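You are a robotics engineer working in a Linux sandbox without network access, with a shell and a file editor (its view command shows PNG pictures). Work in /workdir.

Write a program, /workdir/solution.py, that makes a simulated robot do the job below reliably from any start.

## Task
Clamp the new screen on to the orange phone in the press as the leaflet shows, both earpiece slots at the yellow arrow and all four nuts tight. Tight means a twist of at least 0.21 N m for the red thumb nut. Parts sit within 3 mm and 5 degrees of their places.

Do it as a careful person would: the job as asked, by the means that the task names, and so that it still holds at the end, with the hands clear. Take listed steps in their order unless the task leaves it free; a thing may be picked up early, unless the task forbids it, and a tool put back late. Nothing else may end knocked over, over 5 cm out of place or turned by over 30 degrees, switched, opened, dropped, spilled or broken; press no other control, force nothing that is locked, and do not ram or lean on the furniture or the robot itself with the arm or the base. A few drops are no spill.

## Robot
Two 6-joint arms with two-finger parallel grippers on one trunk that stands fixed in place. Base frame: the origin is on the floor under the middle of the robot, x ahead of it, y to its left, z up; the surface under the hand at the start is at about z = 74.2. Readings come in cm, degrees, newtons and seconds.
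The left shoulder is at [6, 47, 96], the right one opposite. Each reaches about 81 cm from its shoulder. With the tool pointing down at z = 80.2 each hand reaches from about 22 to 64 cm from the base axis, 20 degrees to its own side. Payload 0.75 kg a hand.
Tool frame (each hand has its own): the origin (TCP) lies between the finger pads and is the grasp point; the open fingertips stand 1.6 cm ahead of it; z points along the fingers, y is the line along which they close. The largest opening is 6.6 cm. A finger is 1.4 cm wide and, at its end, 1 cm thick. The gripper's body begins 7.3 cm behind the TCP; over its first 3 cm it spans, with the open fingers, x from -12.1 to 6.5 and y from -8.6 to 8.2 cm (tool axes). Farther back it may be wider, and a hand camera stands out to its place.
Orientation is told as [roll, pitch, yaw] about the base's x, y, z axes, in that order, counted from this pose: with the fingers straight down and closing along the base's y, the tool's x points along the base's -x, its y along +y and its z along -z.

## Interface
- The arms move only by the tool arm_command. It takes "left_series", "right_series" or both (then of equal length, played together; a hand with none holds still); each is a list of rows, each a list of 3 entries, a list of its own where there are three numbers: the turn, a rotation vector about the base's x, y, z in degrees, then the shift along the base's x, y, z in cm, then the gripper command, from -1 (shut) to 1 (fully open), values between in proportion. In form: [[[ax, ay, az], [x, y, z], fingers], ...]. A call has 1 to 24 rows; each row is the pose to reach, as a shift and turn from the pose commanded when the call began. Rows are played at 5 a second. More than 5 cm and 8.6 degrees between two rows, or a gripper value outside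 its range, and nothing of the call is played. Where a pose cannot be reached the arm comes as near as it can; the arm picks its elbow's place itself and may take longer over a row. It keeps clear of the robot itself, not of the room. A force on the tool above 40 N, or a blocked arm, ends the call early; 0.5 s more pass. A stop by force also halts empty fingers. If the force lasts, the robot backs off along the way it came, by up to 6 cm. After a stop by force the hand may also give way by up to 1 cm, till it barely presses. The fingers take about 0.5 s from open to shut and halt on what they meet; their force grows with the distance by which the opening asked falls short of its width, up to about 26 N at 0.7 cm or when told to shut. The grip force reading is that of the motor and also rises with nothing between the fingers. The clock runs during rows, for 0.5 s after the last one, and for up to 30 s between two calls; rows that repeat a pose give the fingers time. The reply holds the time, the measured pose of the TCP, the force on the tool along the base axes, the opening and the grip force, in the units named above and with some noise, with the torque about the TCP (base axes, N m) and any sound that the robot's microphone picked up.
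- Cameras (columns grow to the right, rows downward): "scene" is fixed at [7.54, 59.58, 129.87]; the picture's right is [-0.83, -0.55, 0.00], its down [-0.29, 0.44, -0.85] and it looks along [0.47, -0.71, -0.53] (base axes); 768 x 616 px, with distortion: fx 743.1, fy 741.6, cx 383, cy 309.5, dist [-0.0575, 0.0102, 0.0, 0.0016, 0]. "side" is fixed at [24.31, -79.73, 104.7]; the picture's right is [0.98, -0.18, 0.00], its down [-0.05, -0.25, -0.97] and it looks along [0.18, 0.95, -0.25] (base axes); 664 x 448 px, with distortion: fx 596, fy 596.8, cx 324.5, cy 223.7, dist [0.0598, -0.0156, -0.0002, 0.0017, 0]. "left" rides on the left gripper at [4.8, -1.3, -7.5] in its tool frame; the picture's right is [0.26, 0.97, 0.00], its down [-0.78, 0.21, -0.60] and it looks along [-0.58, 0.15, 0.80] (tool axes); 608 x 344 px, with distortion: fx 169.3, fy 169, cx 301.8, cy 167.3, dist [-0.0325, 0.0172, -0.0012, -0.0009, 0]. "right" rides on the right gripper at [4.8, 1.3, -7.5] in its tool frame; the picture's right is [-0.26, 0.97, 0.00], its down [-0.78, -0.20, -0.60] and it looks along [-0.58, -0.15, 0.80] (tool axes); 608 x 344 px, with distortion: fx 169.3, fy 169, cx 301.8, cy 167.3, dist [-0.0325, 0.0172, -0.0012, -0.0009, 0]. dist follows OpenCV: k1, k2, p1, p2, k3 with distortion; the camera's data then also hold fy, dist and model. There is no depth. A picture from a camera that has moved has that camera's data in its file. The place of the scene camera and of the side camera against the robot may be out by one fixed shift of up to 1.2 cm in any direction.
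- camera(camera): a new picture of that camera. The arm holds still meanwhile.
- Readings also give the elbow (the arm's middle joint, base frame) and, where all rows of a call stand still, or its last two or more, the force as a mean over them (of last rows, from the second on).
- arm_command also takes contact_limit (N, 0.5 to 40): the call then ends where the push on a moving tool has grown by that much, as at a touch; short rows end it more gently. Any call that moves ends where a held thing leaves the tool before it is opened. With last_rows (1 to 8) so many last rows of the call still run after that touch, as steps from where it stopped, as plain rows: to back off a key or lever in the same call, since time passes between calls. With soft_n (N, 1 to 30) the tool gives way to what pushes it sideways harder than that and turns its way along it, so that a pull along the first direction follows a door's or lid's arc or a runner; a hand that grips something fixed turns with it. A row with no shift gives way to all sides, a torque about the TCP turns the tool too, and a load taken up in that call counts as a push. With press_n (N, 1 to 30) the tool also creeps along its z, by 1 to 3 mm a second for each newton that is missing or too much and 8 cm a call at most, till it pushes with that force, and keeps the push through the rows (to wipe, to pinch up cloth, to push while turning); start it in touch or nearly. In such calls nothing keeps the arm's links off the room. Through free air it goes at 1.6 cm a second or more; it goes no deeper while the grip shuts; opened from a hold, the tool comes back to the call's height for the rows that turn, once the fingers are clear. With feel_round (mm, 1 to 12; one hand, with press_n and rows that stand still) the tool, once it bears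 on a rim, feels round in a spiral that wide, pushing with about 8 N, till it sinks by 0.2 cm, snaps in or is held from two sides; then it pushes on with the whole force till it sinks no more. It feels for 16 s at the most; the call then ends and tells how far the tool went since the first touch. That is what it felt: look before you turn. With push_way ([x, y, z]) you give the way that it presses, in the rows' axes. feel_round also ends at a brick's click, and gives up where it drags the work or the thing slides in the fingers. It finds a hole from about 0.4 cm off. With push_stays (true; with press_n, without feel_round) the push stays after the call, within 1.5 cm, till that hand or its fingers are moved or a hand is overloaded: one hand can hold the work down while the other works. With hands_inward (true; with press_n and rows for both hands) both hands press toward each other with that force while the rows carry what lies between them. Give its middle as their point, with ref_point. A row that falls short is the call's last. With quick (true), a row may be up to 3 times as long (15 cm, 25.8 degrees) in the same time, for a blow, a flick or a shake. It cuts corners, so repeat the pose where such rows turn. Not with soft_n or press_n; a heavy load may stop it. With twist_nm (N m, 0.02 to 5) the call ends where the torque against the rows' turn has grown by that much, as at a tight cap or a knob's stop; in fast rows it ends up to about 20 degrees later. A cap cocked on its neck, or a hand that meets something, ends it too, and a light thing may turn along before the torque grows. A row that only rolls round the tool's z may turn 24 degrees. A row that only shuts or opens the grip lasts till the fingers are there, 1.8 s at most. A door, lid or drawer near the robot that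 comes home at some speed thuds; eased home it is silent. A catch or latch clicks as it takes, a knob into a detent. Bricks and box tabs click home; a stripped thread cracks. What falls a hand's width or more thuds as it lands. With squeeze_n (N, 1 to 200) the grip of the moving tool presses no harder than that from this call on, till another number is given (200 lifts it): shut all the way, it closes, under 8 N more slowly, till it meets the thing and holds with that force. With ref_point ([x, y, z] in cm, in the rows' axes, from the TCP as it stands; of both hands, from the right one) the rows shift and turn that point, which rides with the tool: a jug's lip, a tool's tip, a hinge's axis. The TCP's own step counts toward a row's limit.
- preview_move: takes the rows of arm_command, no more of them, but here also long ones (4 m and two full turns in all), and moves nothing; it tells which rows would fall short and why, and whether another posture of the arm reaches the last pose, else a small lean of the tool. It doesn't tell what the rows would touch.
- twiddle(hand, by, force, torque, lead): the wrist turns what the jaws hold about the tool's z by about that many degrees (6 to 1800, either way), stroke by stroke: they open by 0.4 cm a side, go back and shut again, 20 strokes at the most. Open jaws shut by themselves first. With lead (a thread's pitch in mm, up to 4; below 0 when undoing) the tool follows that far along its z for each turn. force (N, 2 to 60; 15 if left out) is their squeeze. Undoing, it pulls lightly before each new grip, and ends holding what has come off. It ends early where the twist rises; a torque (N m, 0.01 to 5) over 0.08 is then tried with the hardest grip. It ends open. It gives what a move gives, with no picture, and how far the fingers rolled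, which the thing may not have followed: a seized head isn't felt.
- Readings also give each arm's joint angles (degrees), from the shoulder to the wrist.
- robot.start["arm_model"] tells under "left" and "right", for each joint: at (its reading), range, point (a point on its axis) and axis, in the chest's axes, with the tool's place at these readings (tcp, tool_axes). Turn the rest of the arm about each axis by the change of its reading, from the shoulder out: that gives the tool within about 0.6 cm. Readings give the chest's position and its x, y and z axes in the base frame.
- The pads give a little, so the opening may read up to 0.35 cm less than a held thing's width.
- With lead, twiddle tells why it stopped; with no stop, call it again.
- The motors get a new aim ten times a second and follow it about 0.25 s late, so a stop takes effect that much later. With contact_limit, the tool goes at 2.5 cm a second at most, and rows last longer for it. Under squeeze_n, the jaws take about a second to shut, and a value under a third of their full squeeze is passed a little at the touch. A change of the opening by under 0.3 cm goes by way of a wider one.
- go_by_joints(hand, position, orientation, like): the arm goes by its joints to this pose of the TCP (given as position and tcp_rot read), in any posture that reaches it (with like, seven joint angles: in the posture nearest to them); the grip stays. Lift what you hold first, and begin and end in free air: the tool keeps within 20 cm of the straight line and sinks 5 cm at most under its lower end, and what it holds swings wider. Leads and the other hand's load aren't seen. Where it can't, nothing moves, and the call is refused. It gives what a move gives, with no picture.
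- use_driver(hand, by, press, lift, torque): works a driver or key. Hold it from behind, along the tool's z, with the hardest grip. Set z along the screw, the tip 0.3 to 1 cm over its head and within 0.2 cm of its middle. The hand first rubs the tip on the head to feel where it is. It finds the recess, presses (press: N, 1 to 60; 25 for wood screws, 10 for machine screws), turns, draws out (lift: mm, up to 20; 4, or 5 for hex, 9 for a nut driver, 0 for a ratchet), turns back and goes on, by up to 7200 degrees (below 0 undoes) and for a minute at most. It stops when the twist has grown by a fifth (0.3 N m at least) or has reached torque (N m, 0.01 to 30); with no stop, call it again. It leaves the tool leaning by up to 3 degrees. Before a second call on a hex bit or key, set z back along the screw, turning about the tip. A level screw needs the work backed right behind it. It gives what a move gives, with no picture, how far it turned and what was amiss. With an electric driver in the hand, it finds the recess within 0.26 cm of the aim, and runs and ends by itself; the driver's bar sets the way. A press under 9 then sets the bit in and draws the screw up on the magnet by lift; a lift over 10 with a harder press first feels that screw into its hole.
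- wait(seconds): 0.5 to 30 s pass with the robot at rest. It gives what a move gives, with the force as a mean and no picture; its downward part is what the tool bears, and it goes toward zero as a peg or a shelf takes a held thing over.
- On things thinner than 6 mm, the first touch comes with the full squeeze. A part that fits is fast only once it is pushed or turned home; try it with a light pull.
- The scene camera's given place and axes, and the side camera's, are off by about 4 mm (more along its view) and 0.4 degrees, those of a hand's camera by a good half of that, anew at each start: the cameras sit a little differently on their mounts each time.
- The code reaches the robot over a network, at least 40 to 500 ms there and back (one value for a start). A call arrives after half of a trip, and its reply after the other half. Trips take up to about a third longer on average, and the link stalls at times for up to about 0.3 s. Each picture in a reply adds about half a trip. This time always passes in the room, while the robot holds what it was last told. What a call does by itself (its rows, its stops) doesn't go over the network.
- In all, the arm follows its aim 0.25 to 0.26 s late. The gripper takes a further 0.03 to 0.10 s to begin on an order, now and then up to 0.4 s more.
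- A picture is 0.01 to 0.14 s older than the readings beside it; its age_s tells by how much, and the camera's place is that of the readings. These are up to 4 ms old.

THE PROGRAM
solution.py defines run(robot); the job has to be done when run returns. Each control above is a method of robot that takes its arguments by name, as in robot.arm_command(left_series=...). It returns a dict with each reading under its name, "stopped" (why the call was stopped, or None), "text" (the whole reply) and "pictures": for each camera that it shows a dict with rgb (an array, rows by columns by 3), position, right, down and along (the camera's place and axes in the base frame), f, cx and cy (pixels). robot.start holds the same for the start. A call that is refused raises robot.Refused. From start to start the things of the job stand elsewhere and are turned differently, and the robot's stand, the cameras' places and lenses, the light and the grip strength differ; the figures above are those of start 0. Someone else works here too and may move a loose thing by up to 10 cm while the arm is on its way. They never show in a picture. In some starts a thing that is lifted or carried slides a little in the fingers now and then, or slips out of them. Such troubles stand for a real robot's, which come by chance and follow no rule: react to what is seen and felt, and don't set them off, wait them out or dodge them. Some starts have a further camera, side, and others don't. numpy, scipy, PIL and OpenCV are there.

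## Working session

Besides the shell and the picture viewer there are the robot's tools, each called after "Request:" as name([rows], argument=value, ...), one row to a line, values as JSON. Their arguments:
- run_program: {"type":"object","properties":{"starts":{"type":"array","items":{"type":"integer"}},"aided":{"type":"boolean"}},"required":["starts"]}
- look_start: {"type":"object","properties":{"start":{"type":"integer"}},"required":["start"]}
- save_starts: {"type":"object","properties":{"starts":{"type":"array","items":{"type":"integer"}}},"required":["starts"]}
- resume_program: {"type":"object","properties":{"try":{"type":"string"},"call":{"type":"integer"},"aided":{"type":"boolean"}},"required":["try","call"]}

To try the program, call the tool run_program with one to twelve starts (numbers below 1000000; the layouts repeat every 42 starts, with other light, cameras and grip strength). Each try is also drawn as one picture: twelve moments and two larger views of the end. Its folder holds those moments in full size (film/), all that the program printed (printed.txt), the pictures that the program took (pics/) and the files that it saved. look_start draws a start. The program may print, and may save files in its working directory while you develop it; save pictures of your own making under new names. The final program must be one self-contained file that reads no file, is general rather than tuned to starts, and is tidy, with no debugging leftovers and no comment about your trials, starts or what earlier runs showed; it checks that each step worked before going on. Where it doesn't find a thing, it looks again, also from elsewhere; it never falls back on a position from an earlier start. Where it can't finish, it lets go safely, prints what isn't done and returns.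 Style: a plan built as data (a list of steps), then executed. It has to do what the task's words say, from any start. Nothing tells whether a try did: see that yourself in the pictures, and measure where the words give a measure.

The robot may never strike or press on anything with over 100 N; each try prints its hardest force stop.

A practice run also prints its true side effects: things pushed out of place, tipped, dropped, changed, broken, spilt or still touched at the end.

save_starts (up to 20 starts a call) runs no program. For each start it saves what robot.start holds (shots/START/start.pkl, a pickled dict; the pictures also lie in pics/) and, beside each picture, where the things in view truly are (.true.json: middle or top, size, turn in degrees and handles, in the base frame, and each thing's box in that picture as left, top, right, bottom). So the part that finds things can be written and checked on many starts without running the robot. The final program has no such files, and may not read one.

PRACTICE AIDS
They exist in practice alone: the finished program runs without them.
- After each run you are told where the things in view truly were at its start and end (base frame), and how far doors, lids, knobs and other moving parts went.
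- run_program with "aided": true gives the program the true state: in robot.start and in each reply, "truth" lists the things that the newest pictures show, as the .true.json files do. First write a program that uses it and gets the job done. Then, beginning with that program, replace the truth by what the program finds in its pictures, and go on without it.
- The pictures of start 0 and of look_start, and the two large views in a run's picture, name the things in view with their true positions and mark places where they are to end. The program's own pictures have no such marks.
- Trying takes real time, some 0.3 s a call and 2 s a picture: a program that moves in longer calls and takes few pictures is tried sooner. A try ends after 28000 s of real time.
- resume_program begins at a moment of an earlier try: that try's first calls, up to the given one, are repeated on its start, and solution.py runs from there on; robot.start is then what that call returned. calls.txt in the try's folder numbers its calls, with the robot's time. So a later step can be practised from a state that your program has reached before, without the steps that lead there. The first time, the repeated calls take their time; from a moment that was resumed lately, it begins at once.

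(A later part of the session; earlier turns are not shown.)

```bash
cd /workdir && wc -l src/*.py && cat src/70_plan.py
```

```text
  162 src/10_geo.py
  151 src/20_parts.py
  171 src/30_vision.py
  212 src/40_arm.py
   98 src/50_world.py
  176 src/60_eyes.py
  290 src/70_plan.py
  400 src/80_hands.py
  292 src/90_job.py
 1952 total

# ---------------------------------------------------------------- planning


@dataclass
class Hold:
    """Where the fingers take a part; heights are above its underside."""
    width: float
    opening: float
    squeeze: float
    floor: float         # the lowest corner of the fingertips
    middle: float        # where the fingers cross the part's middle
    ceiling: float       # with a fingertip higher than this the hold is unsafe
    spins: tuple = (0,)
    shifts: tuple = (0,)
    skews: tuple = (0,)  # turns off square about the upright, which the fingers take back,
    cants: tuple = (0,)  # and about the part's length, which they don't
    cost: float = 0.0
    blind: float = 0.0   # the further cost of a lean that brings the camera down to the table


@dataclass
class Grip:
    """The tool in a part's frame, as it comes down (take) and once the fingers have squared the part (keep)."""
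    hold: Hold
    lean: float
    take: np.ndarray
    keep: np.ndarray
    cost: float = 0.0
    cant: float = 0.0


def make_grip(hold, lean, spin=0, shift=0, skew=0, cant=0):
    """A grip in which the tool leans about its closing line."""
    rot = turn([0, 0, spin]) @ turn([0, lean, 0]) @ DOWN_TOOL
    beyond = (hold.middle - hold.floor - 0.7 * abs(rot[2, 0])) / -rot[2, 2] if abs(lean) < 55 else 0.4
    pivot = pose(turn([cant, 0, 0]), hold.middle * UP)
    keep = pivot @ pose(rot, np.array([shift, 0, 0]) + (beyond - 1.6) * rot[:, 2])
    keep = raised(keep, min(0.0, hold.ceiling - 0.15 - tip_heights(keep, hold.width).max()))
    cost = (hold.cost + (min(abs(lean), 50) / 25) ** 2 + (0.25 + hold.blind * lean ** 2) * (lean < 0)
            + 0.3 * shift ** 2 + abs(cant) / 3.5 + abs(skew) * 0.15 / (hold.opening - hold.width) ** 0.8)
    return Grip(hold, lean, flat(0, 0, 0, skew) @ keep, keep, cost, cant)


def tip_heights(tool, opening):
    """The heights of the two fingertips' lowest corners."""
    across, along, ahead, height = np.moveaxis(tool[..., 2, :, None], -2, 0)
    return height + 1.6 * ahead - 0.7 * np.abs(across) + along * (opening / 2, -opening / 2)


HANDLE_HOLD = Hold(1.75, WIDEST, 26, 1.6, 2.6, 2.6, shifts=(-1, 0, 1), blind=0.001)
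HOLDS = {PHONE: [Hold(5.75, WIDEST, 24, -0.05, 0.45, 0.45, (0, 180), (-2.8, -1.4, -0.7, 0, 0.7, 1.4, 2.8), (-10, 0, 10))],
         SCREEN: [Hold(5.75, WIDEST, 18, -0.15, 0.4, 0.2, (0, 180), (-1.4, 0, 1.4), (-8, 0, 8), (-8, -4, 0, 4, 8)),
                  Hold(5.75, WIDEST, 18, -0.15, 0.4, 0.2, (0, 180), (-3.8, -2.6, 2.6, 3.8))],
         PLATE: [replace(HANDLE_HOLD, opening=4.6, skews=(-10, 0, 10)),
                 replace(HANDLE_HOLD, skews=(-40, -30, -20, 20, 30, 40), cost=0.6),
                 replace(HANDLE_HOLD, width=5.05, spins=(90,), shifts=(0,), cost=1.5)],
         NUT: [Hold(2.65, 4.4, 16, 0.4, 1.25, 1.1)]}
GRIPS = {part: [make_grip(hold, *way) for hold in holds
                for way in product(range(-50, 41, 5), hold.spins, hold.shifts, hold.skews, hold.cants)]
         for part, holds in HOLDS.items()}
TURNING = Hold(2.65, 4.2, 12, 0.65, 1.25, 1.2)
TIPPING = Hold(2.65, 4.4, 16, 0.0, 1.1, np.inf)  # a tumbled nut, from beside or below its top
TIPPING_GRIPS = [make_grip(TIPPING, sign * lean) for sign in (1, -1) for lean in range(60, 145, 10)]
DRAGS = {part: [make_grip(Hold(4.6, 4.6, 0, top, top, np.inf), lean, spin)  # the fingertips on a flat part's top
                for lean, spin in product(range(-30, 41, 10), (90, 270))] for part, top in ((PHONE, 0.55), (SCREEN, 0.5))}
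# The turns of a part that make no difference.
TWINS = {PHONE: (0,), SCREEN: (0,), PLATE: (0, 180), NUT: range(0, 360, 15), NUT_ON_SIDE: (0,)}
RELAY_COST = 1.7
MOST_DROP = 0.75  # how far above its seat a thing may be let go


class Room:
    """The things around, that the hand must keep clear of."""

    def __init__(self, world, names):
        self.bodies = [(solid, world.place(name)) for name in names for solid in PARTS[name].solids]
        self.points = np.vstack([carry(world.place(name), PARTS[name].cloud) for name in names]
                                + [np.array([[0, 0, TABLE]])])
        self.back = max(65.0, self.points[:, 0].max())  # the leaflet leans back from about here

    def clearance(self, tool, opening, load=(), graze=False):
        """The least gap round the hand and its load (solid, pose in the tool's frame).

        With graze, the fingertips may be as low as they like."""
        near = self.points[np.linalg.norm(self.points - tool[:3, 3], axis=1) < 24]
        near = np.vstack([near, [tool[0, 3], tool[1, 3], TABLE - 5]])
        local = carry(inv(tool), near)
        corners = carry(tool, HAND_CORNERS)
        gaps = [min(solid.clearance(local).min() for solid in HAND_BODY) - 0.5, corners[:, 2].min() - TABLE - 0.5,
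                (self.back + 0.7 * (corners[:, 2] - TABLE) - corners[:, 0]).min()]
        tips = tip_heights(tool, opening)
        lowest = tips.min()
        beside = local[(near[:, 2] > np.where(local[:, 1] > 0, *tips) + 0.6) | (near[:, 2] < TABLE - 1)] if graze else local
        beside = np.c_[beside[:, 0], np.abs(beside[:, 1]) - opening / 2, beside[:, 2]]
        gaps += [solid.clearance(beside).min() for solid in (FINGER_BODY, FINGER_ROOT)]
        for solid, place in load:
            gaps.append(solid.clearance(carry(inv(place), local)).min())
            lowest = min(lowest, carry(tool @ place, solid.corners)[:, 2].min())
        return min(gaps) if graze else min(gaps + [lowest - TABLE - 1.0])

    def floor(self, points):
        """The height of the highest thing over or under each point."""
        return np.max([np.full(points.shape[:-1], TABLE)] + [solid.top(place, points) for solid, place in self.bodies], 0)

    def resting(self, tools, hold):
        """Tool poses raised as far as it takes for the fingers' ends to close over what is under them."""
        soles = [(x, side * y, 1.6) for x in (-0.7, 0, 0.7) for side in (1, -1)
                 for y in (hold.width / 2 - 0.2, hold.opening / 2, hold.opening / 2 + 1)]
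        points = soles @ np.swapaxes(tools[..., :3, :3], -1, -2) + tools[..., None, :3, 3]
        tools = tools.copy()
        tools[..., 2, 3] += np.maximum((self.floor(points) - points[..., 2]).max(-1), 0)
        return tools

    def is_free(self, part, spot, mat):
        """Whether a part at a level pose lies on the mat, with room for the fingers all round."""
        if mat.clearance(carry(spot, part.solids[0].corners)).max() > 0:
            return False
        near = self.points[np.linalg.norm(self.points[:, :2] - spot[:2, 3], axis=1) < part.radius + 3]
        return (part.solids[0].clearance(carry(inv(spot), near) * (1, 1, 0) + 0.2 * UP) > 1.8).all()

    def free_spots(self, part, mat):
        places = product(np.arange(30, 66, 2.0), np.arange(-34, 35, 2.0), range(0, int(part.period) or 1, 20))
        spots = (flat(x, y, TABLE, yaw) for x, y, yaw in places)
        return [spot for spot in spots if self.is_free(part, spot, mat)]

    def bars(self, part, place):
        """Whether anything stands up through a flat part at a place."""
        local = carry(inv(place), self.points)
        return (part.solids[0].clearance(local[local[:, 2] > 0.3] * (1, 1, 0) + 0.2 * UP) < 0).any()


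def easiest(tools, strain, room, opening):
    """The cost and the index of the easiest of some tool poses that has room."""
    for k in np.argsort(strain):
        if np.isinf(strain[k]):
            break
        gap_left = room.clearance(tools[k], opening, graze=True)
        if gap_left > 0.25:
            return strain[k] + 2 * max(0, 0.8 - gap_left), k
    return np.inf, 0


@dataclass
class Leg:
    """One arm's use of one grip on a part at one place, the part counted as turned by twin."""
    cost: float
    arm: Arm
    grip: Grip
    twin: float


def over_ledge(tool, opening, ledge):
    """The pose raised as far as it takes to keep the fingertips from going below a ledge."""
    return raised(tool, max(0.0, ledge - tip_heights(tool, opening).min()))


def ways_to_take(arms, part, place, room, grips):
    twins = np.array([flat(0, 0, 0, angle) for angle in TWINS[part]])
    found = []
    for hold, alike in groupby(grips, lambda grip: grip.hold):
        alike = list(alike)
        poses = room.resting(place @ twins @ np.array([grip.take for grip in alike])[:, None], hold)
        fits = tip_heights(inv(place) @ poses, hold.width).max(-1) < hold.ceiling
        unlevel = 8 * (part is NUT) * np.abs(poses[..., 2, 1])
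        for arm in arms:
            strain = np.where(fits, arm.strain(poses) + unlevel, np.inf)
            for grip, tools, each in zip(alike, poses, strain):
                cost, k = easiest(tools, each, room, hold.opening)
                found.append(Leg(cost + grip.cost, arm, grip, TWINS[part][k]))
    return found


def seating(arm, part, seat, press, keep, width, room):
    """The cost of bringing a part to its seat with the tool at keep in its frame, and the twin to use."""
    place = press @ seat.place
    drop = TABLE + seat.ledge - tip_heights(place @ keep, width).min()
    if drop > MOST_DROP:
        return np.inf, 0
    tools = np.array([raised(spun(place, angle) @ keep, max(drop, 0.0)) for angle in TWINS[part]])
    across, down, ahead = (np.linalg.inv(tools @ MOUNT[arm.hand]) @ raised(press, DECK)[:, 3])[:, :3].T
    looking_away = (np.abs(across) > 1.7 * ahead) | (np.abs(down) > 1.3 * ahead)
    cost, k = easiest(tools, arm.strain(tools) + 2.5 * looking_away, room, width + 0.8)
    return cost, TWINS[part][k]


def ways_to_put(arms, part, seat, press, room):
    found, known = [], {}
    for arm, grip in product(arms, GRIPS[part]):
        key = arm, grip.keep.tobytes()
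        if key not in known:
            known[key] = seating(arm, part, seat, press, grip.keep, grip.hold.width, room)
        found.append(Leg(known[key][0] + grip.cost, arm, grip, known[key][1]))
    return found


def direct_carry(takes, puts):
    """The easiest way to take a part and hold it at its goal with the same grip: (cost, the taking leg)."""
    further = {(put.arm, id(put.grip)): put.cost - put.grip.cost for put in puts}
    return min(((take.cost + further[take.arm, id(take.grip)], take) for take in takes), key=lambda way: way[0])


def shortlist(legs, count=20):
    """For each arm, the easiest legs that differ in how they keep the part."""
    kept = {}
    for leg in sorted((leg for leg in legs if leg.cost < np.inf), key=lambda leg: leg.cost):
        kept.setdefault(leg.arm, {}).setdefault(leg.grip.keep.tobytes(), leg)
    return [leg for each in kept.values() for leg in list(each.values())[:count]]


def relayed_carry(part, start, takes, puts, spots, room):
    """The easiest way by a spot where the part is set down and taken anew: (cost, the taking leg, the spot)."""
    twins = np.array([flat(0, 0, 0, angle) for angle in TWINS[part]])
    sides = []
    for legs in (shortlist(takes), shortlist(put for put in puts if not put.grip.cant)):
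        if not legs or not spots:
            return np.inf, None, None
        poses = [np.array(spots)[:, None] @ twins @ leg.grip.keep for leg in legs]
        sides.append((legs, poses, np.array([leg.cost + leg.arm.strain(tools) for leg, tools in zip(legs, poses)])))

    def easiest_at(k, legs, poses, costs):
        ways = [(*easiest(poses[j][k], costs[j, k], room, legs[j].grip.hold.opening), legs[j])
                for j in np.argsort(costs[:, k].min(1))[:4]]
        return min(ways, key=lambda way: way[0])

    detours = RELAY_COST + 0.02 * np.linalg.norm(np.array(spots)[:, :2, 3] - start[:2, 3], axis=1)
    bounds = detours + sides[0][2].min((0, 2)) + sides[1][2].min((0, 2))
    best = np.inf, None, None
    for k in np.argsort(bounds)[:80]:
        if bounds[k] >= best[0]:
            break
        (first, twin, leg), (second, _, _) = (easiest_at(k, *side) for side in sides)
        if detours[k] + first + second < best[0]:
            best = detours[k] + first + second, leg, spun(spots[k], TWINS[part][twin])
    return best


def plan_drag(arms, part, place, room, mat, perched):
    """How to slide a flat part to where it is easy to take: (arm, grip, its motions on the way), or None.

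    One that is perched on its rest stays on it."""
    grips = [grip for grip in GRIPS[part] if not grip.cant]
    takes, costs = np.array([grip.take for grip in grips]), [grip.cost for grip in grips]
    centre, slides = place[:3, 3], []
    for length, heading, angle in product([1.5] if perched else [2, 4, 6, 9], range(0, 360, 30), (-22, 0, 22)):
        shift = length * turn([0, 0, heading])[:, 0]
        motions = np.array([flat(*centre + share * shift, share * angle) @ pose(at=-centre)
                            for share in np.linspace(0, 1, int(length) + 6)])
        end = motions[-1] @ place
        end = end if perched else flat(*end[:2, 3], TABLE, yaw_of(end))
        if (perched or room.is_free(part, end, mat)) and not any(room.bars(part, m @ place) for m in motions[2:]):
            ease = min((arm.strain(end @ takes) + costs).min() for arm in arms)
            slides.append((ease + 0.3 * length + abs(angle) / 20, motions))
    for _, motions in sorted((slide for slide in slides if slide[0] < np.inf), key=lambda slide: slide[0]):
        ways = [(arm.strain(motions @ place @ grip.take).max() + grip.cost, arm, grip)
                for arm, grip in product(arms, DRAGS[part])]
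        for _, arm, grip in sorted((way for way in ways if way[0] < np.inf), key=lambda way: way[0]):
            if all(room.clearance(tool, grip.hold.opening, graze=True) > 0.3 for tool in motions @ place @ grip.take):
                return arm, grip, motions
    return None


@dataclass
class Stroke:
    """How an arm turns a nut: its grip, the tool's heading at the start, and how far it can go clockwise."""
    arm: Arm
    grip: Grip
    start: float
    sweep: float
    at: float = 0.0     # how far it has gone,
    taken: float = 0.0  # and where it took the nut


def plan_stroke(arms, stud, room):
    """The longest and most upright clockwise stroke about a stud."""
    step = 5.0
    angles = np.arange(180, -180, -step)
    strokes = []
    for arm, lean in product(arms, range(-35, 36, 5)):
        grip = make_grip(TURNING, lean)
        tools = np.array([spun(stud, angle) @ grip.keep for angle in angles])
        _, _, elbow, _, _, roll = (arm.link.inverse(tools)[0] - arm.world.values[arm.joints]).T
        fine = (arm.strain(tools) < 2.0) & (elbow > STRAIGHTEST + 12)
        fine[fine] = [room.clearance(tool, TURNING.opening, graze=True) > 0.3 for tool in tools[fine]]
        length = 0
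        for k in range(2 * len(angles)):
            j = k % len(angles)
            length = length + 1 if fine[j] and fine[j - 1] and abs(roll[j] - roll[j - 1]) < 30 else 0
            strokes.append(Stroke(arm, grip, angles[j] + step * length, step * length))
    return max(strokes, key=lambda stroke: stroke.sweep / (1 + stroke.grip.cost))
```

```bash
cd /workdir && cat src/80_hands.py
```

```text
# ------------------------------------------------------------------ skills

NUDGED = np.array([0.25, 0.25, 0.02, 0.1, 0.1, 1.5])    # how far a loose thing may shift unnoticed,
SLID = np.array([0.15, 0.03, 0.15, 0.6, 2.0, 0.6])      # a held one (in the tool's axes),
JOSTLED = np.array([0.04, 0.04, 0.0, 0.0, 0.0, 0.2])    # the press,
SHOVED = np.array([1.0, 1.0, 0.0, 0.0, 0.0, 4.0])       # the press after a slip of the fingers,
SETTLED = np.array([0.02, 0.02, 0.02, 0.1, 0.1, 0.1])   # and a thing in the press
OUTPOSTS = ((36, 16, 93, -25, 0), (44, 14, 90, -75, 12), (38, 4, 89, 10, 0))
FAR_OUTPOSTS = ((50, 24, 90, -40, 15), (40, 30, 90, 60, 0), (52, 8, 91, -40, 30), (34, 10, 91, 150, 0))


class Trouble(Exception):
    """A step didn't work out."""


@dataclass
class Seat:
    """A place in the press, the height of the ledge beside it, where to hover over it, and its play."""
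    place: np.ndarray
    ledge: float
    hover: float
    play: float


SEATS = {'phone': Seat(flat(0, 0, 1.85, 0), DECK, 0.8, 0.18), 'screen': Seat(flat(0, 0, 2.4, 0), 2.68, 0.55, 0.2),
         'plate': Seat(flat(0, 0, 2.9, 0), DECK, 2.1, 0.25)}
STUD_SEATS = [Seat(flat(x, y, 4.58, 0), 4.0, 0.5, 0.16) for x, y in STUDS]


def outpost(hand, x, y, z, yaw, lean=0):
    """A tool pose given for the left hand, or its mirror image for the right one."""
    side = 1 if hand == 'left' else -1
    return pose(turn([0, 0, side * yaw]) @ turn([0, -lean, 0]) @ DOWN_TOOL, (x, side * y, z))


def corners_of(part):
    """Points of a part that tell whether it is in its place."""
    return np.c_[box(-5.5, 5.5, -3, 3), np.zeros(4)] if part.period else np.array([(0, 0, 0), (0, 0, 1.0)])


class Hands:
    """Moving about, finding things, picking them up and setting them down."""

    def __init__(self, robot):
        self.world = World()
        self.arms = {hand: Arm(robot, hand, self.world) for hand in ('left', 'right')}
        self.eyes = Eyes(robot, self.world, self.arms)
        self.parked = set()
        self.seated = {}  # the things in the press, with their seats
        self.handled = {}  # the things that have been taken up, with the seats they are meant for
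        self.mat = None   # the part of the table that is known to be level and clear of other work
        self.view, self.press_seen = None, False  # the last look of a hand's camera

    # ---- moving about

    def room(self, *without):
        return Room(self.world, self.eyes.known - set(without))

    def active(self):
        return [arm for arm in self.arms.values() if arm not in self.parked]

    def park(self, arm):
        if arm not in self.parked:
            self.travel(arm, outpost(arm.hand, 30, 40, 97, -35), alone=False)
            self.parked.add(arm)

    def rise(self, arm, height):
        arm.line(raised(arm.place(), height), pace=0.8)

    def travel(self, arm, goal, alone=True):
        """Go to a pose by the joints, rising over what is in the way, and come down on it from above."""
        if alone:
            for other in self.active():
                if other is not arm:
                    self.park(other)
        self.parked.discard(arm)
        room, opening = self.room(arm.holds), max(arm.width, arm.opening)
        load = [(solid, self.world.place(arm.holds, arm.tool)) for solid in PARTS[arm.holds].solids] if arm.holds else []
        end, pace = arm.solve(goal), 2.0 if arm.holds else 3.5
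        count = int(max(np.abs(end - arm.q).max() / 2.2, np.linalg.norm(gap(arm.place(), goal)[:3])) / pace) + 3
        shares = np.linspace(0, 1, count + 1)
        shares = 0.5 * shares + 0.25 * (1 - np.cos(np.pi * shares))
        tools = [arm.place(arm.q + share * (end - arm.q)) for share in shares]
        lifts = np.array([next((lift for lift in np.arange(0, 16, 0.7)
                                if room.clearance(raised(tool, lift), opening, load) > 1.4), 16) for tool in tools])
        spots = np.array([tool[:3, 3] for tool in tools])
        apart = np.linalg.norm(spots[:, None] - spots, axis=2)
        lifts = np.maximum((lifts - 0.7 * np.maximum(apart - 2.5, 0)).max(1), 0)
        if lifts[0] > 0.3:
            arm.line(raised(tools[0], lifts[0]), pace=1.5, hold=0)
            self.check(arm)
        arm.follow([arm.solve(raised(tool, lift)) for tool, lift in zip(tools[1:], lifts[1:])])
        self.check(arm)
        if lifts[-1] > 0.3:
            arm.line(goal)
            self.check(arm)

    @staticmethod
    def check(arm):
        if arm.stopped:
            raise Trouble(f'the {arm.hand} arm was stopped: {arm.stopped}')

    # ---- looking

    def watch(self, arm, name):
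        """Look with a hand's camera at the press, and at the thing in hand or ahead; that must be where believed."""
        view = self.view = self.eyes.look(arm.camera)
        self.world.loosen('press', JOSTLED)
        self.press_seen = 'press' in self.eyes.known and self.watch_press(view, name)
        spread = SLID if name == arm.holds else SETTLED if name in self.seated else NUDGED
        for scale in (1, 3):
            self.world.loosen(name, scale * spread)
            if self.eyes.track(view, name):
                return
        if name in self.seated and self.eyes.shows(view, name) < 0.4:
            raise Trouble(f'the {name} is out of sight')
        if name in self.seated and not self.press_seen:
            name = 'press'
        if name != arm.holds:
            self.eyes.disproved.append(self.eyes.finds[name])
            self.forget(name)
        raise Trouble(f'the {name} is not where it was')

    def watch_press(self, view, but):
        """Follow the press and the things in it but one; tells whether any of them was seen."""
        if self.eyes.shows(view, 'press') < 0.12:
            seen = False
        else:
            seen = self.eyes.track(view, 'press') or self.eyes.regain_press(view, SHOVED)
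        for name in self.seated:
            if name != but and PARTS[name] in (PLATE, NUT) and self.eyes.shows(view, name) > 0.5:
                self.world.loosen(name, SETTLED)
                seen = self.eyes.track(view, name) or seen
        return seen

    def review(self, view, but):
        """Bring the other loose things in plain view up to date."""
        for name in sorted(self.eyes.known - set(self.seated) - {but, 'press', 'rest'}):
            if self.eyes.shows(view, name) > 0.7:
                self.world.loosen(name, NUDGED)
                if not self.eyes.track(view, name):
                    self.eyes.search(view, name, [(self.world.place(name)[:3, 3], 12, LYING)])

    def align(self, arm, name, goal, points, tolerance, move):
        """Move till some points of the tool meet a goal that is worked out anew after each look."""
        def miss():
            misses = carry(goal(), points) - carry(arm.place(), points)
            return max(np.linalg.norm(misses[:, :2], axis=1).max(), np.abs(misses[:, 2]).max() / 3.5)

        for _ in range(3):
            self.watch(arm, name)
            first = miss()
            for attempt in range(6):
                if miss() < tolerance * (1 + 0.15 * attempt):
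                    break
                move(goal())
                self.check(arm)
            if first < 0.8:
                break
        if miss() > 0.5:
            raise Trouble(f'the {arm.hand} hand does not come to its place by the {name}')

    def forget(self, name):
        self.eyes.known.discard(name)
        self.seated.pop(name, None)
        self.world.rehang(name, None)

    def areas(self, name):
        """Where a thing that isn't known may be."""
        areas = [((50, 0, TABLE), 45, LYING)]
        if name == 'screen':
            areas = [((50, 0, TABLE + level), 45, PERCHED) for level in (REST_HEIGHT, 0)]
        if name in self.world.values and name != 'press':
            x, y, z = self.world.place(name)[:3, 3]
            areas += [((x, y, level), 8, ASKEW) for level in np.arange(TABLE + 0.6, min(z + 0.6, TABLE + 5.5), 1.1)]
        if name in self.handled:
            areas.append(((self.world.place('press') @ self.handled[name].place)[:3, 3], 2, ASKEW))
        return areas

    def vantages(self, outposts):
        """Views from the fixed cameras, with the arms out of the way, and then from both hands."""
        for arm in self.active():
            self.park(arm)
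        for camera in self.eyes.fixed:
            yield self.eyes.look(camera)
        for arm, post in product(self.arms.values(), outposts):
            self.travel(arm, outpost(arm.hand, *post))
            view = self.eyes.look(arm.camera)
            self.eyes.sight_fingers(view)
            yield view

    def views_nearby(self):
        for arm in self.active():
            for _ in range(2):
                self.rise(arm, 4)
                yield self.eyes.look(arm.camera)

    def find(self, name):
        """Look for a thing from one place after another, unless it is known."""
        if name in self.eyes.known:
            return
        for view in chain(self.views_nearby(), self.vantages(OUTPOSTS + FAR_OUTPOSTS)):
            if 'press' in self.eyes.known:
                self.watch_press(view, name)
            if name == 'press' and self.handled:
                self.eyes.regain_press(view, 4 * SHOVED)
            else:
                self.eyes.search(view, name, self.areas(name))
            if name in self.eyes.known:
                return
        raise Trouble(f'the {name} is nowhere to be seen')

    # ---- picking up and setting down

    def note_rest(self):
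        """The screen's rest can't be seen under it, but shows in how high it lies."""
        screen = self.world.place('screen')
        if 'screen' not in self.handled and screen[2, 3] > TABLE + REST_HEIGHT / 2:
            self.world.put('rest', None, flat(*screen[:2, 3], TABLE, yaw_of(screen)), LYING)
            self.eyes.known.add('rest')

    def pick(self, leg, name, seat):
        """Take a thing up, unless a close look shows that it lies in its seat already."""
        arm, grip, hold = leg.arm, leg.grip, leg.grip.hold
        self.seated.pop(name, None)
        self.world.rehang(name, None)
        self.eyes.turn_round(name, leg.twin)

        def goal(lift=0.0):
            return raised(self.room(name).resting(self.world.place(name) @ grip.take, hold), lift)

        top = carry(self.world.place(name), PARTS[name].cloud)[:, 2].max()
        hover = top + 0.5 - tip_heights(goal(), hold.opening).min()
        arm.opening = hold.opening
        self.travel(arm, goal(hover + 3))
        self.watch(arm, name)
        self.review(self.view, name)
        if self.eyes.lead.get(name, 0) < 0:
            raise Trouble(f'the {name} lies the other way round')
        arm.line(goal(hover))
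        self.check(arm)
        tips = [(0, side * hold.width / 2 * bool(PARTS[name].period), 1.6) for side in (1, -1)]
        self.align(arm, name, lambda: goal(hover), tips, 0.15, arm.settle)
        if self.sits(name, seat):
            return
        arm.line(goal(0.3), pace=0.5)
        for _ in range(3):
            arm.line(goal(), pace=0.5, free=False)
            arm.square(arm.push < 6)
            self.watch(arm, name)
            if gap(goal(), arm.place())[2] < 0.12:
                break
        self.mark('down', arm, name, goal())
        too_high = tip_heights(self.world.place(arm.tool, name), hold.width).max() > hold.ceiling + 0.1
        if too_high or np.linalg.norm(gap(goal(), arm.place())[:3]) > 0.6:
            raise Trouble(f'the fingers did not get round the {name}')
        arm.grip(SHUT, hold.squeeze)
        if name == 'screen':
            self.note_rest()
        self.handled[name] = seat
        self.world.rehang(name, arm.tool)
        squaring = gap(inv(grip.take), inv(grip.keep))
        self.world.loosen(name, (0.1, 0.2, 0.1, 1.5, 1.5, 2.0) + 0.3 * np.abs(squaring))
        self.world.values[name] = self.world.values[name] @ grip.take @ inv(grip.keep)
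        arm.holds, arm.hold = name, hold
        self.rise(arm, 2.0)
        self.check_hold(arm)
        self.mark('lifted', arm, name, goal())

    def drag(self, name, seat):
        """Slide a flat thing by its top to where the fingers can get round it."""
        self.note_rest()
        place = self.world.place(name)
        perched = 'rest' in self.eyes.known and np.linalg.norm(self.world.place(name, 'rest')[:3, 3] - REST_HEIGHT * UP) < 1
        plan = PARTS[name] in DRAGS and plan_drag(self.arms.values(), PARTS[name], place, self.room(name), self.mat, perched)
        if not plan:
            raise Trouble(f'the {name} is out of reach')
        arm, grip, motions = plan

        def goal(lift=1.5):
            return raised(self.world.place(name) @ grip.take, lift)

        arm.opening = grip.hold.opening
        self.travel(arm, goal(4))
        self.watch(arm, name)
        self.align(arm, name, goal, [(0, 0, 1.6)], 0.3, arm.line)
        arm.line(goal(-0.4), pace=0.4, free=False)
        self.check(arm)
        self.mark('touch', arm, name, goal(0))
        self.handled[name] = seat
        offset = pose(at=self.world.place(name)[:3, 3] - place[:3, 3])
        arm.follow([arm.solve(offset @ motion @ inv(offset) @ goal(-0.4)) for motion in motions[1:]], free=False)
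        self.mark('dragged', arm, name, motions[-1] @ goal(0))
        self.world.values[name] = offset @ motions[-1] @ inv(offset) @ self.world.place(name)
        self.forget(name)
        self.check(arm)
        self.rise(arm, 2)
        self.find(name)

    def check_hold(self, arm):
        name = arm.holds
        self.check(arm)
        if abs(arm.width - arm.hold.width) > 0.5:
            raise Trouble(f'the {name} is not in the hand')
        self.watch(arm, name)
        if tip_heights(self.world.place(arm.tool, name), arm.width).max() > arm.hold.ceiling + 0.1:
            raise Trouble(f'the {name} hangs too low in the fingers')

    def misfit(self, name, seat):
        """How far a thing is from a seat in the press: sideways, and upward."""
        place, part = self.world.place(name, 'press'), PARTS[name]
        if part.period:
            place = spun(place, wrap(yaw_of(place), 360 / len(TWINS[part])) - yaw_of(place))
        misses = carry(place, corners_of(part)) - carry(seat.place, corners_of(part))
        return np.linalg.norm(misses[:, :2], axis=1).max(), misses[:, 2].max()

    def sits(self, name, seat):
        """Whether a thing lies in a seat; if so, it counts as a part of the press from now on."""
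        aside, above = self.misfit(name, seat)
        screwed_on = PARTS[name] is NUT and aside < 0.6 and above < -0.3
        if (aside < seat.play + 0.05 or screwed_on) and -1.3 < above < 0.2:
            self.world.rehang(name, 'press')
            self.seated[name] = seat
        return name in self.seated

    def lower(self, arm, seat):
        """Bring the held thing down on its seat in the press."""
        name = arm.holds
        part, keep = PARTS[name], self.world.place(arm.tool, name)
        cost, twin = seating(arm, part, seat, self.world.place('press'), keep, arm.width, self.room(name))
        if cost == np.inf:
            raise Trouble(f'the {name} cannot be seated as it is held')

        def goal(lift=0.0):
            tool = self.world.place('press') @ spun(seat.place, twin) @ self.world.place(arm.tool, name)
            return over_ledge(raised(tool, lift), arm.width, TABLE + seat.ledge + 0.3 * (lift > 0))

        self.travel(arm, goal(seat.hover + 2.0))
        self.check_hold(arm)
        if arm.strain(goal()) == np.inf:
            raise Trouble(f'the {name} cannot be seated as it is held')
        if not self.press_seen:
            if self.eyes.shows(self.view, 'press') > 0.12:
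                self.forget('press')
            raise Trouble('the press is not to be seen in its place')
        for _ in range(5):
            arm.line(goal(seat.hover))
            self.check(arm)
            points = carry(self.world.place(name, arm.tool), corners_of(part))
            self.align(arm, name, lambda: goal(seat.hover), points, 0.08, arm.settle)
            self.mark('hover', arm, name, goal())
            arm.line(raised(goal(), -0.25), pace=0.4, free=False)
            self.check(arm)
            if gap(goal(), arm.place())[2] > 0.15:
                self.mark('jiggle', arm, name, goal())
                arm.jiggle()
                self.check(arm)
            self.watch(arm, name)
            self.mark('seated', arm, name, goal())
            if self.misfit(name, seat)[0] < seat.play and gap(goal(), arm.place())[2] < 0.25:
                return
        raise Trouble(f'the {name} does not go into its place')

    def let_go(self, arm):
        name, arm.holds = arm.holds, None
        self.world.rehang(name, None)
        arm.grip(min(WIDEST, arm.width + 1.0))
        self.rise(arm, 3.5)
        return name

    def set_aside(self, arm):
        """Lay the held thing down on the mat, where it can be taken up well for its seat."""
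        name, seat, arms = arm.holds, self.handled[arm.holds], self.arms.values()
        part, room, keep, lie = PARTS[name], self.room(name), self.world.place(arm.tool, name), np.eye(4)
        if arm.hold is TIPPING:  # on its side, from where another quarter turn stands it up
            part, lie = NUT_ON_SIDE, min((spun(ON_SIDE, a) for a in range(0, 360, 5)), key=lambda m: (m @ keep)[2, 2])
            nexts = [Leg(0.0, other, replace(grip, keep=spun(ON_SIDE, twin) @ grip.keep), 0)
                     for other, grip, twin in product(arms, GRIPS[NUT], (90, 270)) if grip.lean in (-50, -45, 40)]
        else:
            nexts = ways_to_put(arms, part, seat, self.world.place('press'), room)
        held = [Leg(0.0, arm, Grip(arm.hold, 0, lie @ keep, lie @ keep), 0)]
        spots, start = room.free_spots(part, self.mat), self.world.place(name)
        spot = relayed_carry(part, start, held, nexts, spots, room)[2]
        spot = relayed_carry(part, start, held, held, spots, room)[2] if spot is None else spot
        if spot is None:
            raise Trouble(f'there is no room to set the {name} down')
        tool = over_ledge(spot @ lie @ keep, arm.width + 2, TABLE)
        self.travel(arm, raised(tool, 2.5))
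        self.check_hold(arm)
        tool = over_ledge(spot @ lie @ self.world.place(arm.tool, name), arm.width + 2, TABLE)
        arm.line(raised(tool, -0.25), pace=0.5, free=False)
        place = self.world.place(name) @ inv(lie)
        self.let_go(arm)
        self.world.put(name, None, flat(*place[:2, 3], TABLE, yaw_of(place)) @ lie, (0.5, 0.5, *LYING[2:5], 3))
        self.watch(arm, name)
        self.mark('aside', arm, name, arm.place())

    def mark(self, *details):
        pass
```

```bash
cd /workdir && cat src/90_job.py
```

```text
# --------------------------------------------------------------------- job

PITCH = 0.125
NUT_DOWN = 3.92    # a nut this high is just short of the plate
HARD_GRIP = 40
LOOSE = 0.24       # N m as read: the wrist's friction alone may show as much
TIGHT = 0.45       # the 0.21 asked for, that friction and a margin
FIRM = 0.34        # enough too, where a weak grip slips at it
STIFFNESS = 0.012  # N m for each degree, once a nut bears on the plate
GIVE = 40          # how far the hand turns on a nut that doesn't move
TIPPED = 0.2       # the share of a lone nut's way down that only tips the plate over the screen's edge


class Job(Hands):
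    """The steps of the job."""

    def survey(self):
        """Find everything, and learn how the arms and the cameras truly stand."""
        names = [name for name in PARTS if name != 'rest']
        for view in self.vantages(OUTPOSTS):
            for name in names:
                if name not in self.eyes.known:
                    self.eyes.search(view, name, self.areas(name))
                elif self.eyes.shows(view, name) > 0.5:
                    self.eyes.track(view, name)
        for name in names:
            self.find(name)
        if abs(self.eyes.lead['press']) < 0.5:
            raise Trouble('the arrow on the press was not seen')
        self.eyes.turn_round('press', 180 * (self.eyes.lead['press'] < 0))
        self.note_rest()
        x, y, _ = self.room().points[:-1].T
        self.mat = Solid(prism(box(x.min(), x.max(), y.min(), y.max()), TABLE - 1, TABLE + 9))

    def route(self, name, seat):
        """The easiest way to a seat: (cost, the leg that takes the thing, whether it is set down on the way, name)."""
        if name in MARKS:
            self.eyes.turn_round(name, 180 * (self.eyes.lead[name] < 0))
        part, room, start = PARTS[name], self.room(name), self.world.place(name)
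        arms = self.arms.values()
        takes = ways_to_take(arms, part, start, room, GRIPS[part])
        puts = ways_to_put(arms, part, seat, self.world.place('press'), room)
        routes = [(*direct_carry(takes, puts), False, name)]
        if routes[0][0] > RELAY_COST + 1:
            spots = room.free_spots(part, self.mat)
            routes.append((*relayed_carry(part, start, takes, puts, spots, room)[:2], True, name))
        if part is NUT and start[2, 2] < 0.7:
            leg = min(ways_to_take(arms, part, start, room, TIPPING_GRIPS), key=lambda leg: leg.cost)
            routes.append((leg.cost + 4 * RELAY_COST, leg, True, name))
        return min(routes, key=lambda route: route[0])

    def bring(self, names, seat):
        """See that one of some like things lies in a seat, and give its name."""
        self.find('press')
        for name in names:
            self.find(name)
            if self.sits(name, seat):
                return name
        for _ in range(5):
            cost, leg, relayed, name = min((self.route(name, seat) for name in names), key=lambda route: route[0])
            self.mark('route', cost, leg, relayed, name)
            if cost == np.inf:
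                self.drag(name, seat)
                continue
            self.pick(leg, name, seat)
            if name in self.seated:
                return name
            if not relayed:
                break
            self.set_aside(leg.arm)
            names = [name]
        else:
            raise Trouble(f'no grip takes the {name} to its place')
        self.lower(leg.arm, seat)
        self.let_go(leg.arm)
        self.world.rehang(name, 'press')
        self.world.values[name][2, 3] = min(self.world.values[name][2, 3], seat.place[2, 3] + 0.1)
        self.world.loosen(name, (0.1, 0.1, 0.2, 1.5, 1.5, 1))
        self.watch(leg.arm, name)
        self.mark('left', leg.arm, name, leg.arm.place())
        if not self.sits(name, seat):
            raise Trouble(f'the {name} does not lie in its place')
        return name

    def lay(self, name):
        self.bring([name], SEATS[name])

    # ---- the nuts

    def nut_on(self, stud):
        return next((name for name, seat in self.seated.items() if seat is STUD_SEATS[stud]), None)

    def nut_height(self, name):
        return self.world.place(name, 'press')[2, 3]

    def stroke_pose(self, name, stroke, angle):
        """The tool round a nut on its stud, so many degrees into a stroke."""
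        nut = flat(*self.world.place(name, 'press')[:3, 3], stroke.start - angle)
        return self.world.place('press') @ nut @ stroke.grip.keep

    def reach_round(self, name):
        """Bring open fingers round a nut on its stud, ready for a stroke."""
        stud = self.world.place('press') @ flat(*self.seated[name].place[:2, 3], NUT_DOWN, 0)
        stroke = plan_stroke(self.arms.values(), stud, self.room(name))
        self.mark('plan', stroke)
        if not stroke.sweep:
            raise Trouble(f'there is no room to turn the {name}')

        def above():
            return raised(self.stroke_pose(name, stroke, 0), 2.2)

        arm = stroke.arm
        arm.opening = TURNING.opening
        self.travel(arm, above())
        self.align(arm, name, above, [(0, 0, 1.6)], 0.2, arm.line)
        arm.line(self.stroke_pose(name, stroke, 0), pace=0.6)
        self.check(arm)
        return stroke

    def swing(self, name, stroke, end, pace):
        """Turn the hand about a stud to an angle of its stroke, by so many degrees a row."""
        arm = stroke.arm
        if stroke.grip.lean:
            angles = np.linspace(stroke.at, end, int(abs(end - stroke.at) / min(pace, 7)) + 2)
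            path = np.array([arm.solve(self.stroke_pose(name, stroke, angle)) for angle in angles])
            offset = (arm.q - path[0]) * (arm.opening == SHUT)
            arm.follow(path[1:] + offset, free=arm.opening != SHUT)
        else:
            arm.roll(end - stroke.at, pace)
        stroke.at = end
        self.check_fingers(name, stroke)

    def stray(self, name, stroke):
        """How far the hand is to the side of where its stroke should have it."""
        return gap(self.stroke_pose(name, stroke, stroke.at), stroke.arm.place())[:2]

    def check_fingers(self, name, stroke):
        arm = stroke.arm
        self.check(arm)
        pinching = arm.opening == SHUT and abs(arm.width - TURNING.width) > 0.4
        if pinching or np.linalg.norm(self.stray(name, stroke)) > 1.4:
            raise Trouble(f'the fingers are not on the {name}')

    def take_nut(self, name, stroke, angle, squeeze):
        """Swing the open fingers to an angle of the stroke and shut them on the nut."""
        arm = stroke.arm
        if angle != stroke.at:
            self.swing(name, stroke, angle, 21)
        self.align(arm, name, lambda: self.stroke_pose(name, stroke, angle), [(0, 0, 1.6)], 0.16, arm.line)
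        arm.grip(SHUT, squeeze)
        self.check_fingers(name, stroke)
        stroke.taken = angle

    def leave_nut(self, name, stroke):
        """Open the fingers, and give the turn made since they shut."""
        stroke.arm.grip(TURNING.opening)
        angle = stroke.at - stroke.taken
        self.world.values[name][2, 3] -= PITCH * angle / 360
        self.world.loosen(name, (0, 0, 0.01 + 0.2 * PITCH * abs(angle) / 360, 0, 0, 0))
        self.world.loosen('press', 3 * JOSTLED)
        return angle

    def fit_nut(self, stud):
        """See that a nut is on a stud and run down to just short of the plate, and give its name."""
        name = self.nut_on(stud) or self.bring([name for name in NUTS if name not in self.seated], STUD_SEATS[stud])
        if self.nut_height(name) < NUT_DOWN + 0.15:
            return name
        stroke, turned = self.reach_round(name), 0.0
        while turned < 3600:
            self.take_nut(name, stroke, 0, TURNING.squeeze)
            left = (self.nut_height(name) - NUT_DOWN) * 360 / PITCH
            self.swing(name, stroke, np.clip(left, 0, stroke.sweep), 16)
            self.mark('twist', stroke.arm, name, stroke.at, stroke.arm.stopped)
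            firm = stroke.arm.twist > TIGHT
            turned += self.leave_nut(name, stroke)
            if left - stroke.at < 60 or firm:
                self.rise(stroke.arm, 3)
                return name
        raise Trouble(f'the {name} does not go down its stud')

    def drive(self, name, stroke):
        """Turn a nut in steps, short ones as its twist grows, till it is tight; gives the turn and the twists."""
        arm, turned, twists = stroke.arm, 0.0, []
        while turned < 2000:
            self.take_nut(name, stroke, 0, HARD_GRIP)
            start, tight, slipping = self.stray(name, stroke), False, False
            while stroke.at < stroke.sweep and not (tight or slipping):
                step = (TIGHT - max(twists[-2:])) / STIFFNESS if turned + stroke.at >= GIVE else 0
                self.swing(name, stroke, min(stroke.at + np.clip(step, 5, 28), stroke.sweep), 10)
                twists.append(arm.twist)
                slipping = np.linalg.norm(self.stray(name, stroke) - start) > 0.6
                tight = twists[-1] > TIGHT or np.count_nonzero(np.array(twists[-5:]) > FIRM) > 2
            self.mark('tight', arm, name, stroke.at, twists, self.stray(name, stroke) - start)
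            turned += self.leave_nut(name, stroke)
            if tight:
                return turned, np.array(twists)
        raise Trouble(f'the {name} does not get tight')

    def level(self, stud):
        """Bring a nut to where it bears on the plate while that lies flat: down till it is tight, then back."""
        name = self.fit_nut(stud)
        stroke = self.reach_round(name)
        back = TIPPED * self.drive(name, stroke)[0] + 2 * GIVE
        while back > 1:
            self.take_nut(name, stroke, min(back, stroke.sweep), HARD_GRIP)
            self.swing(name, stroke, 0, 10)
            back += self.leave_nut(name, stroke)
        self.rise(stroke.arm, 3)

    def tighten_nut(self, stud):
        """Tighten a nut, and tell whether it was tight already: then its twist leaps up at once."""
        name = self.fit_nut(stud)
        stroke = self.reach_round(name)
        twists = self.drive(name, stroke)[1]
        self.rise(stroke.arm, 3)
        rising = twists[:np.argmax(twists > 0.8 * min(twists.max(), TIGHT))]
        return len(rising) < GIVE / 5 and np.count_nonzero(rising > LOOSE) < 2

    def tighten(self, order):
        """Go round the nuts till the last one that moved has left the others tight."""
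        settled = 0
        for stud in order * 6:
            settled = settled + 1 if self.tighten_nut(stud) else 1
            if settled == len(order):
                return
        raise Trouble('the nuts keep giving')

    # ---- setbacks

    def recover(self):
        """Get back to empty hands, clear of the work."""
        for arm in self.active():
            name = arm.holds
            if name and abs(arm.width - arm.hold.width) > 0.5:
                arm.holds = None
                self.forget(name)
            if arm.holds:
                self.rise(arm, 1.5)
                self.set_aside(arm)
            else:
                arm.grip(arm.opening or min(WIDEST, arm.width + 1.2))
                self.rise(arm, 2.5)

    def withdraw(self):
        for arm in self.active():
            self.park(arm)


@dataclass
class Step:
    what: str
    act: Callable
    args: tuple = ()


PLAN = [Step('find the parts', Job.survey),
        Step('lay the phone in the press', Job.lay, ('phone',)),
        Step('lay the screen on the phone', Job.lay, ('screen',)),
        Step('lay the plate on the screen', Job.lay, ('plate',)),
        *(Step(f'screw a nut on to stud {stud + 1}', Job.fit_nut, (stud,)) for stud in range(4)),
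        Step('level the plate', Job.level, (3,)),
        Step('tighten the nuts crosswise', Job.tighten, ((2, 1, 0, 3),)),
        Step('take the hands away', Job.withdraw)]
TRIES = 8


def attempt(robot, what, act, *args):
    try:
        act(*args)
    except (Trouble, robot.Refused) as trouble:
        print(f'{what}: {trouble}')
        return False
    return True


def carry_out(robot, job, plan):
    for done, step in enumerate(plan):
        job.mark('step', step.what)
        for _ in range(TRIES):
            if attempt(robot, step.what, step.act, job, *step.args):
                break
            attempt(robot, 'recover', job.recover)
        else:
            attempt(robot, 'withdraw', job.withdraw)
            print('Not done: ' + '; '.join(step.what for step in plan[done:]))
            return
    print('Done.')


def run(robot):
    carry_out(robot, Job(robot), PLAN)
```

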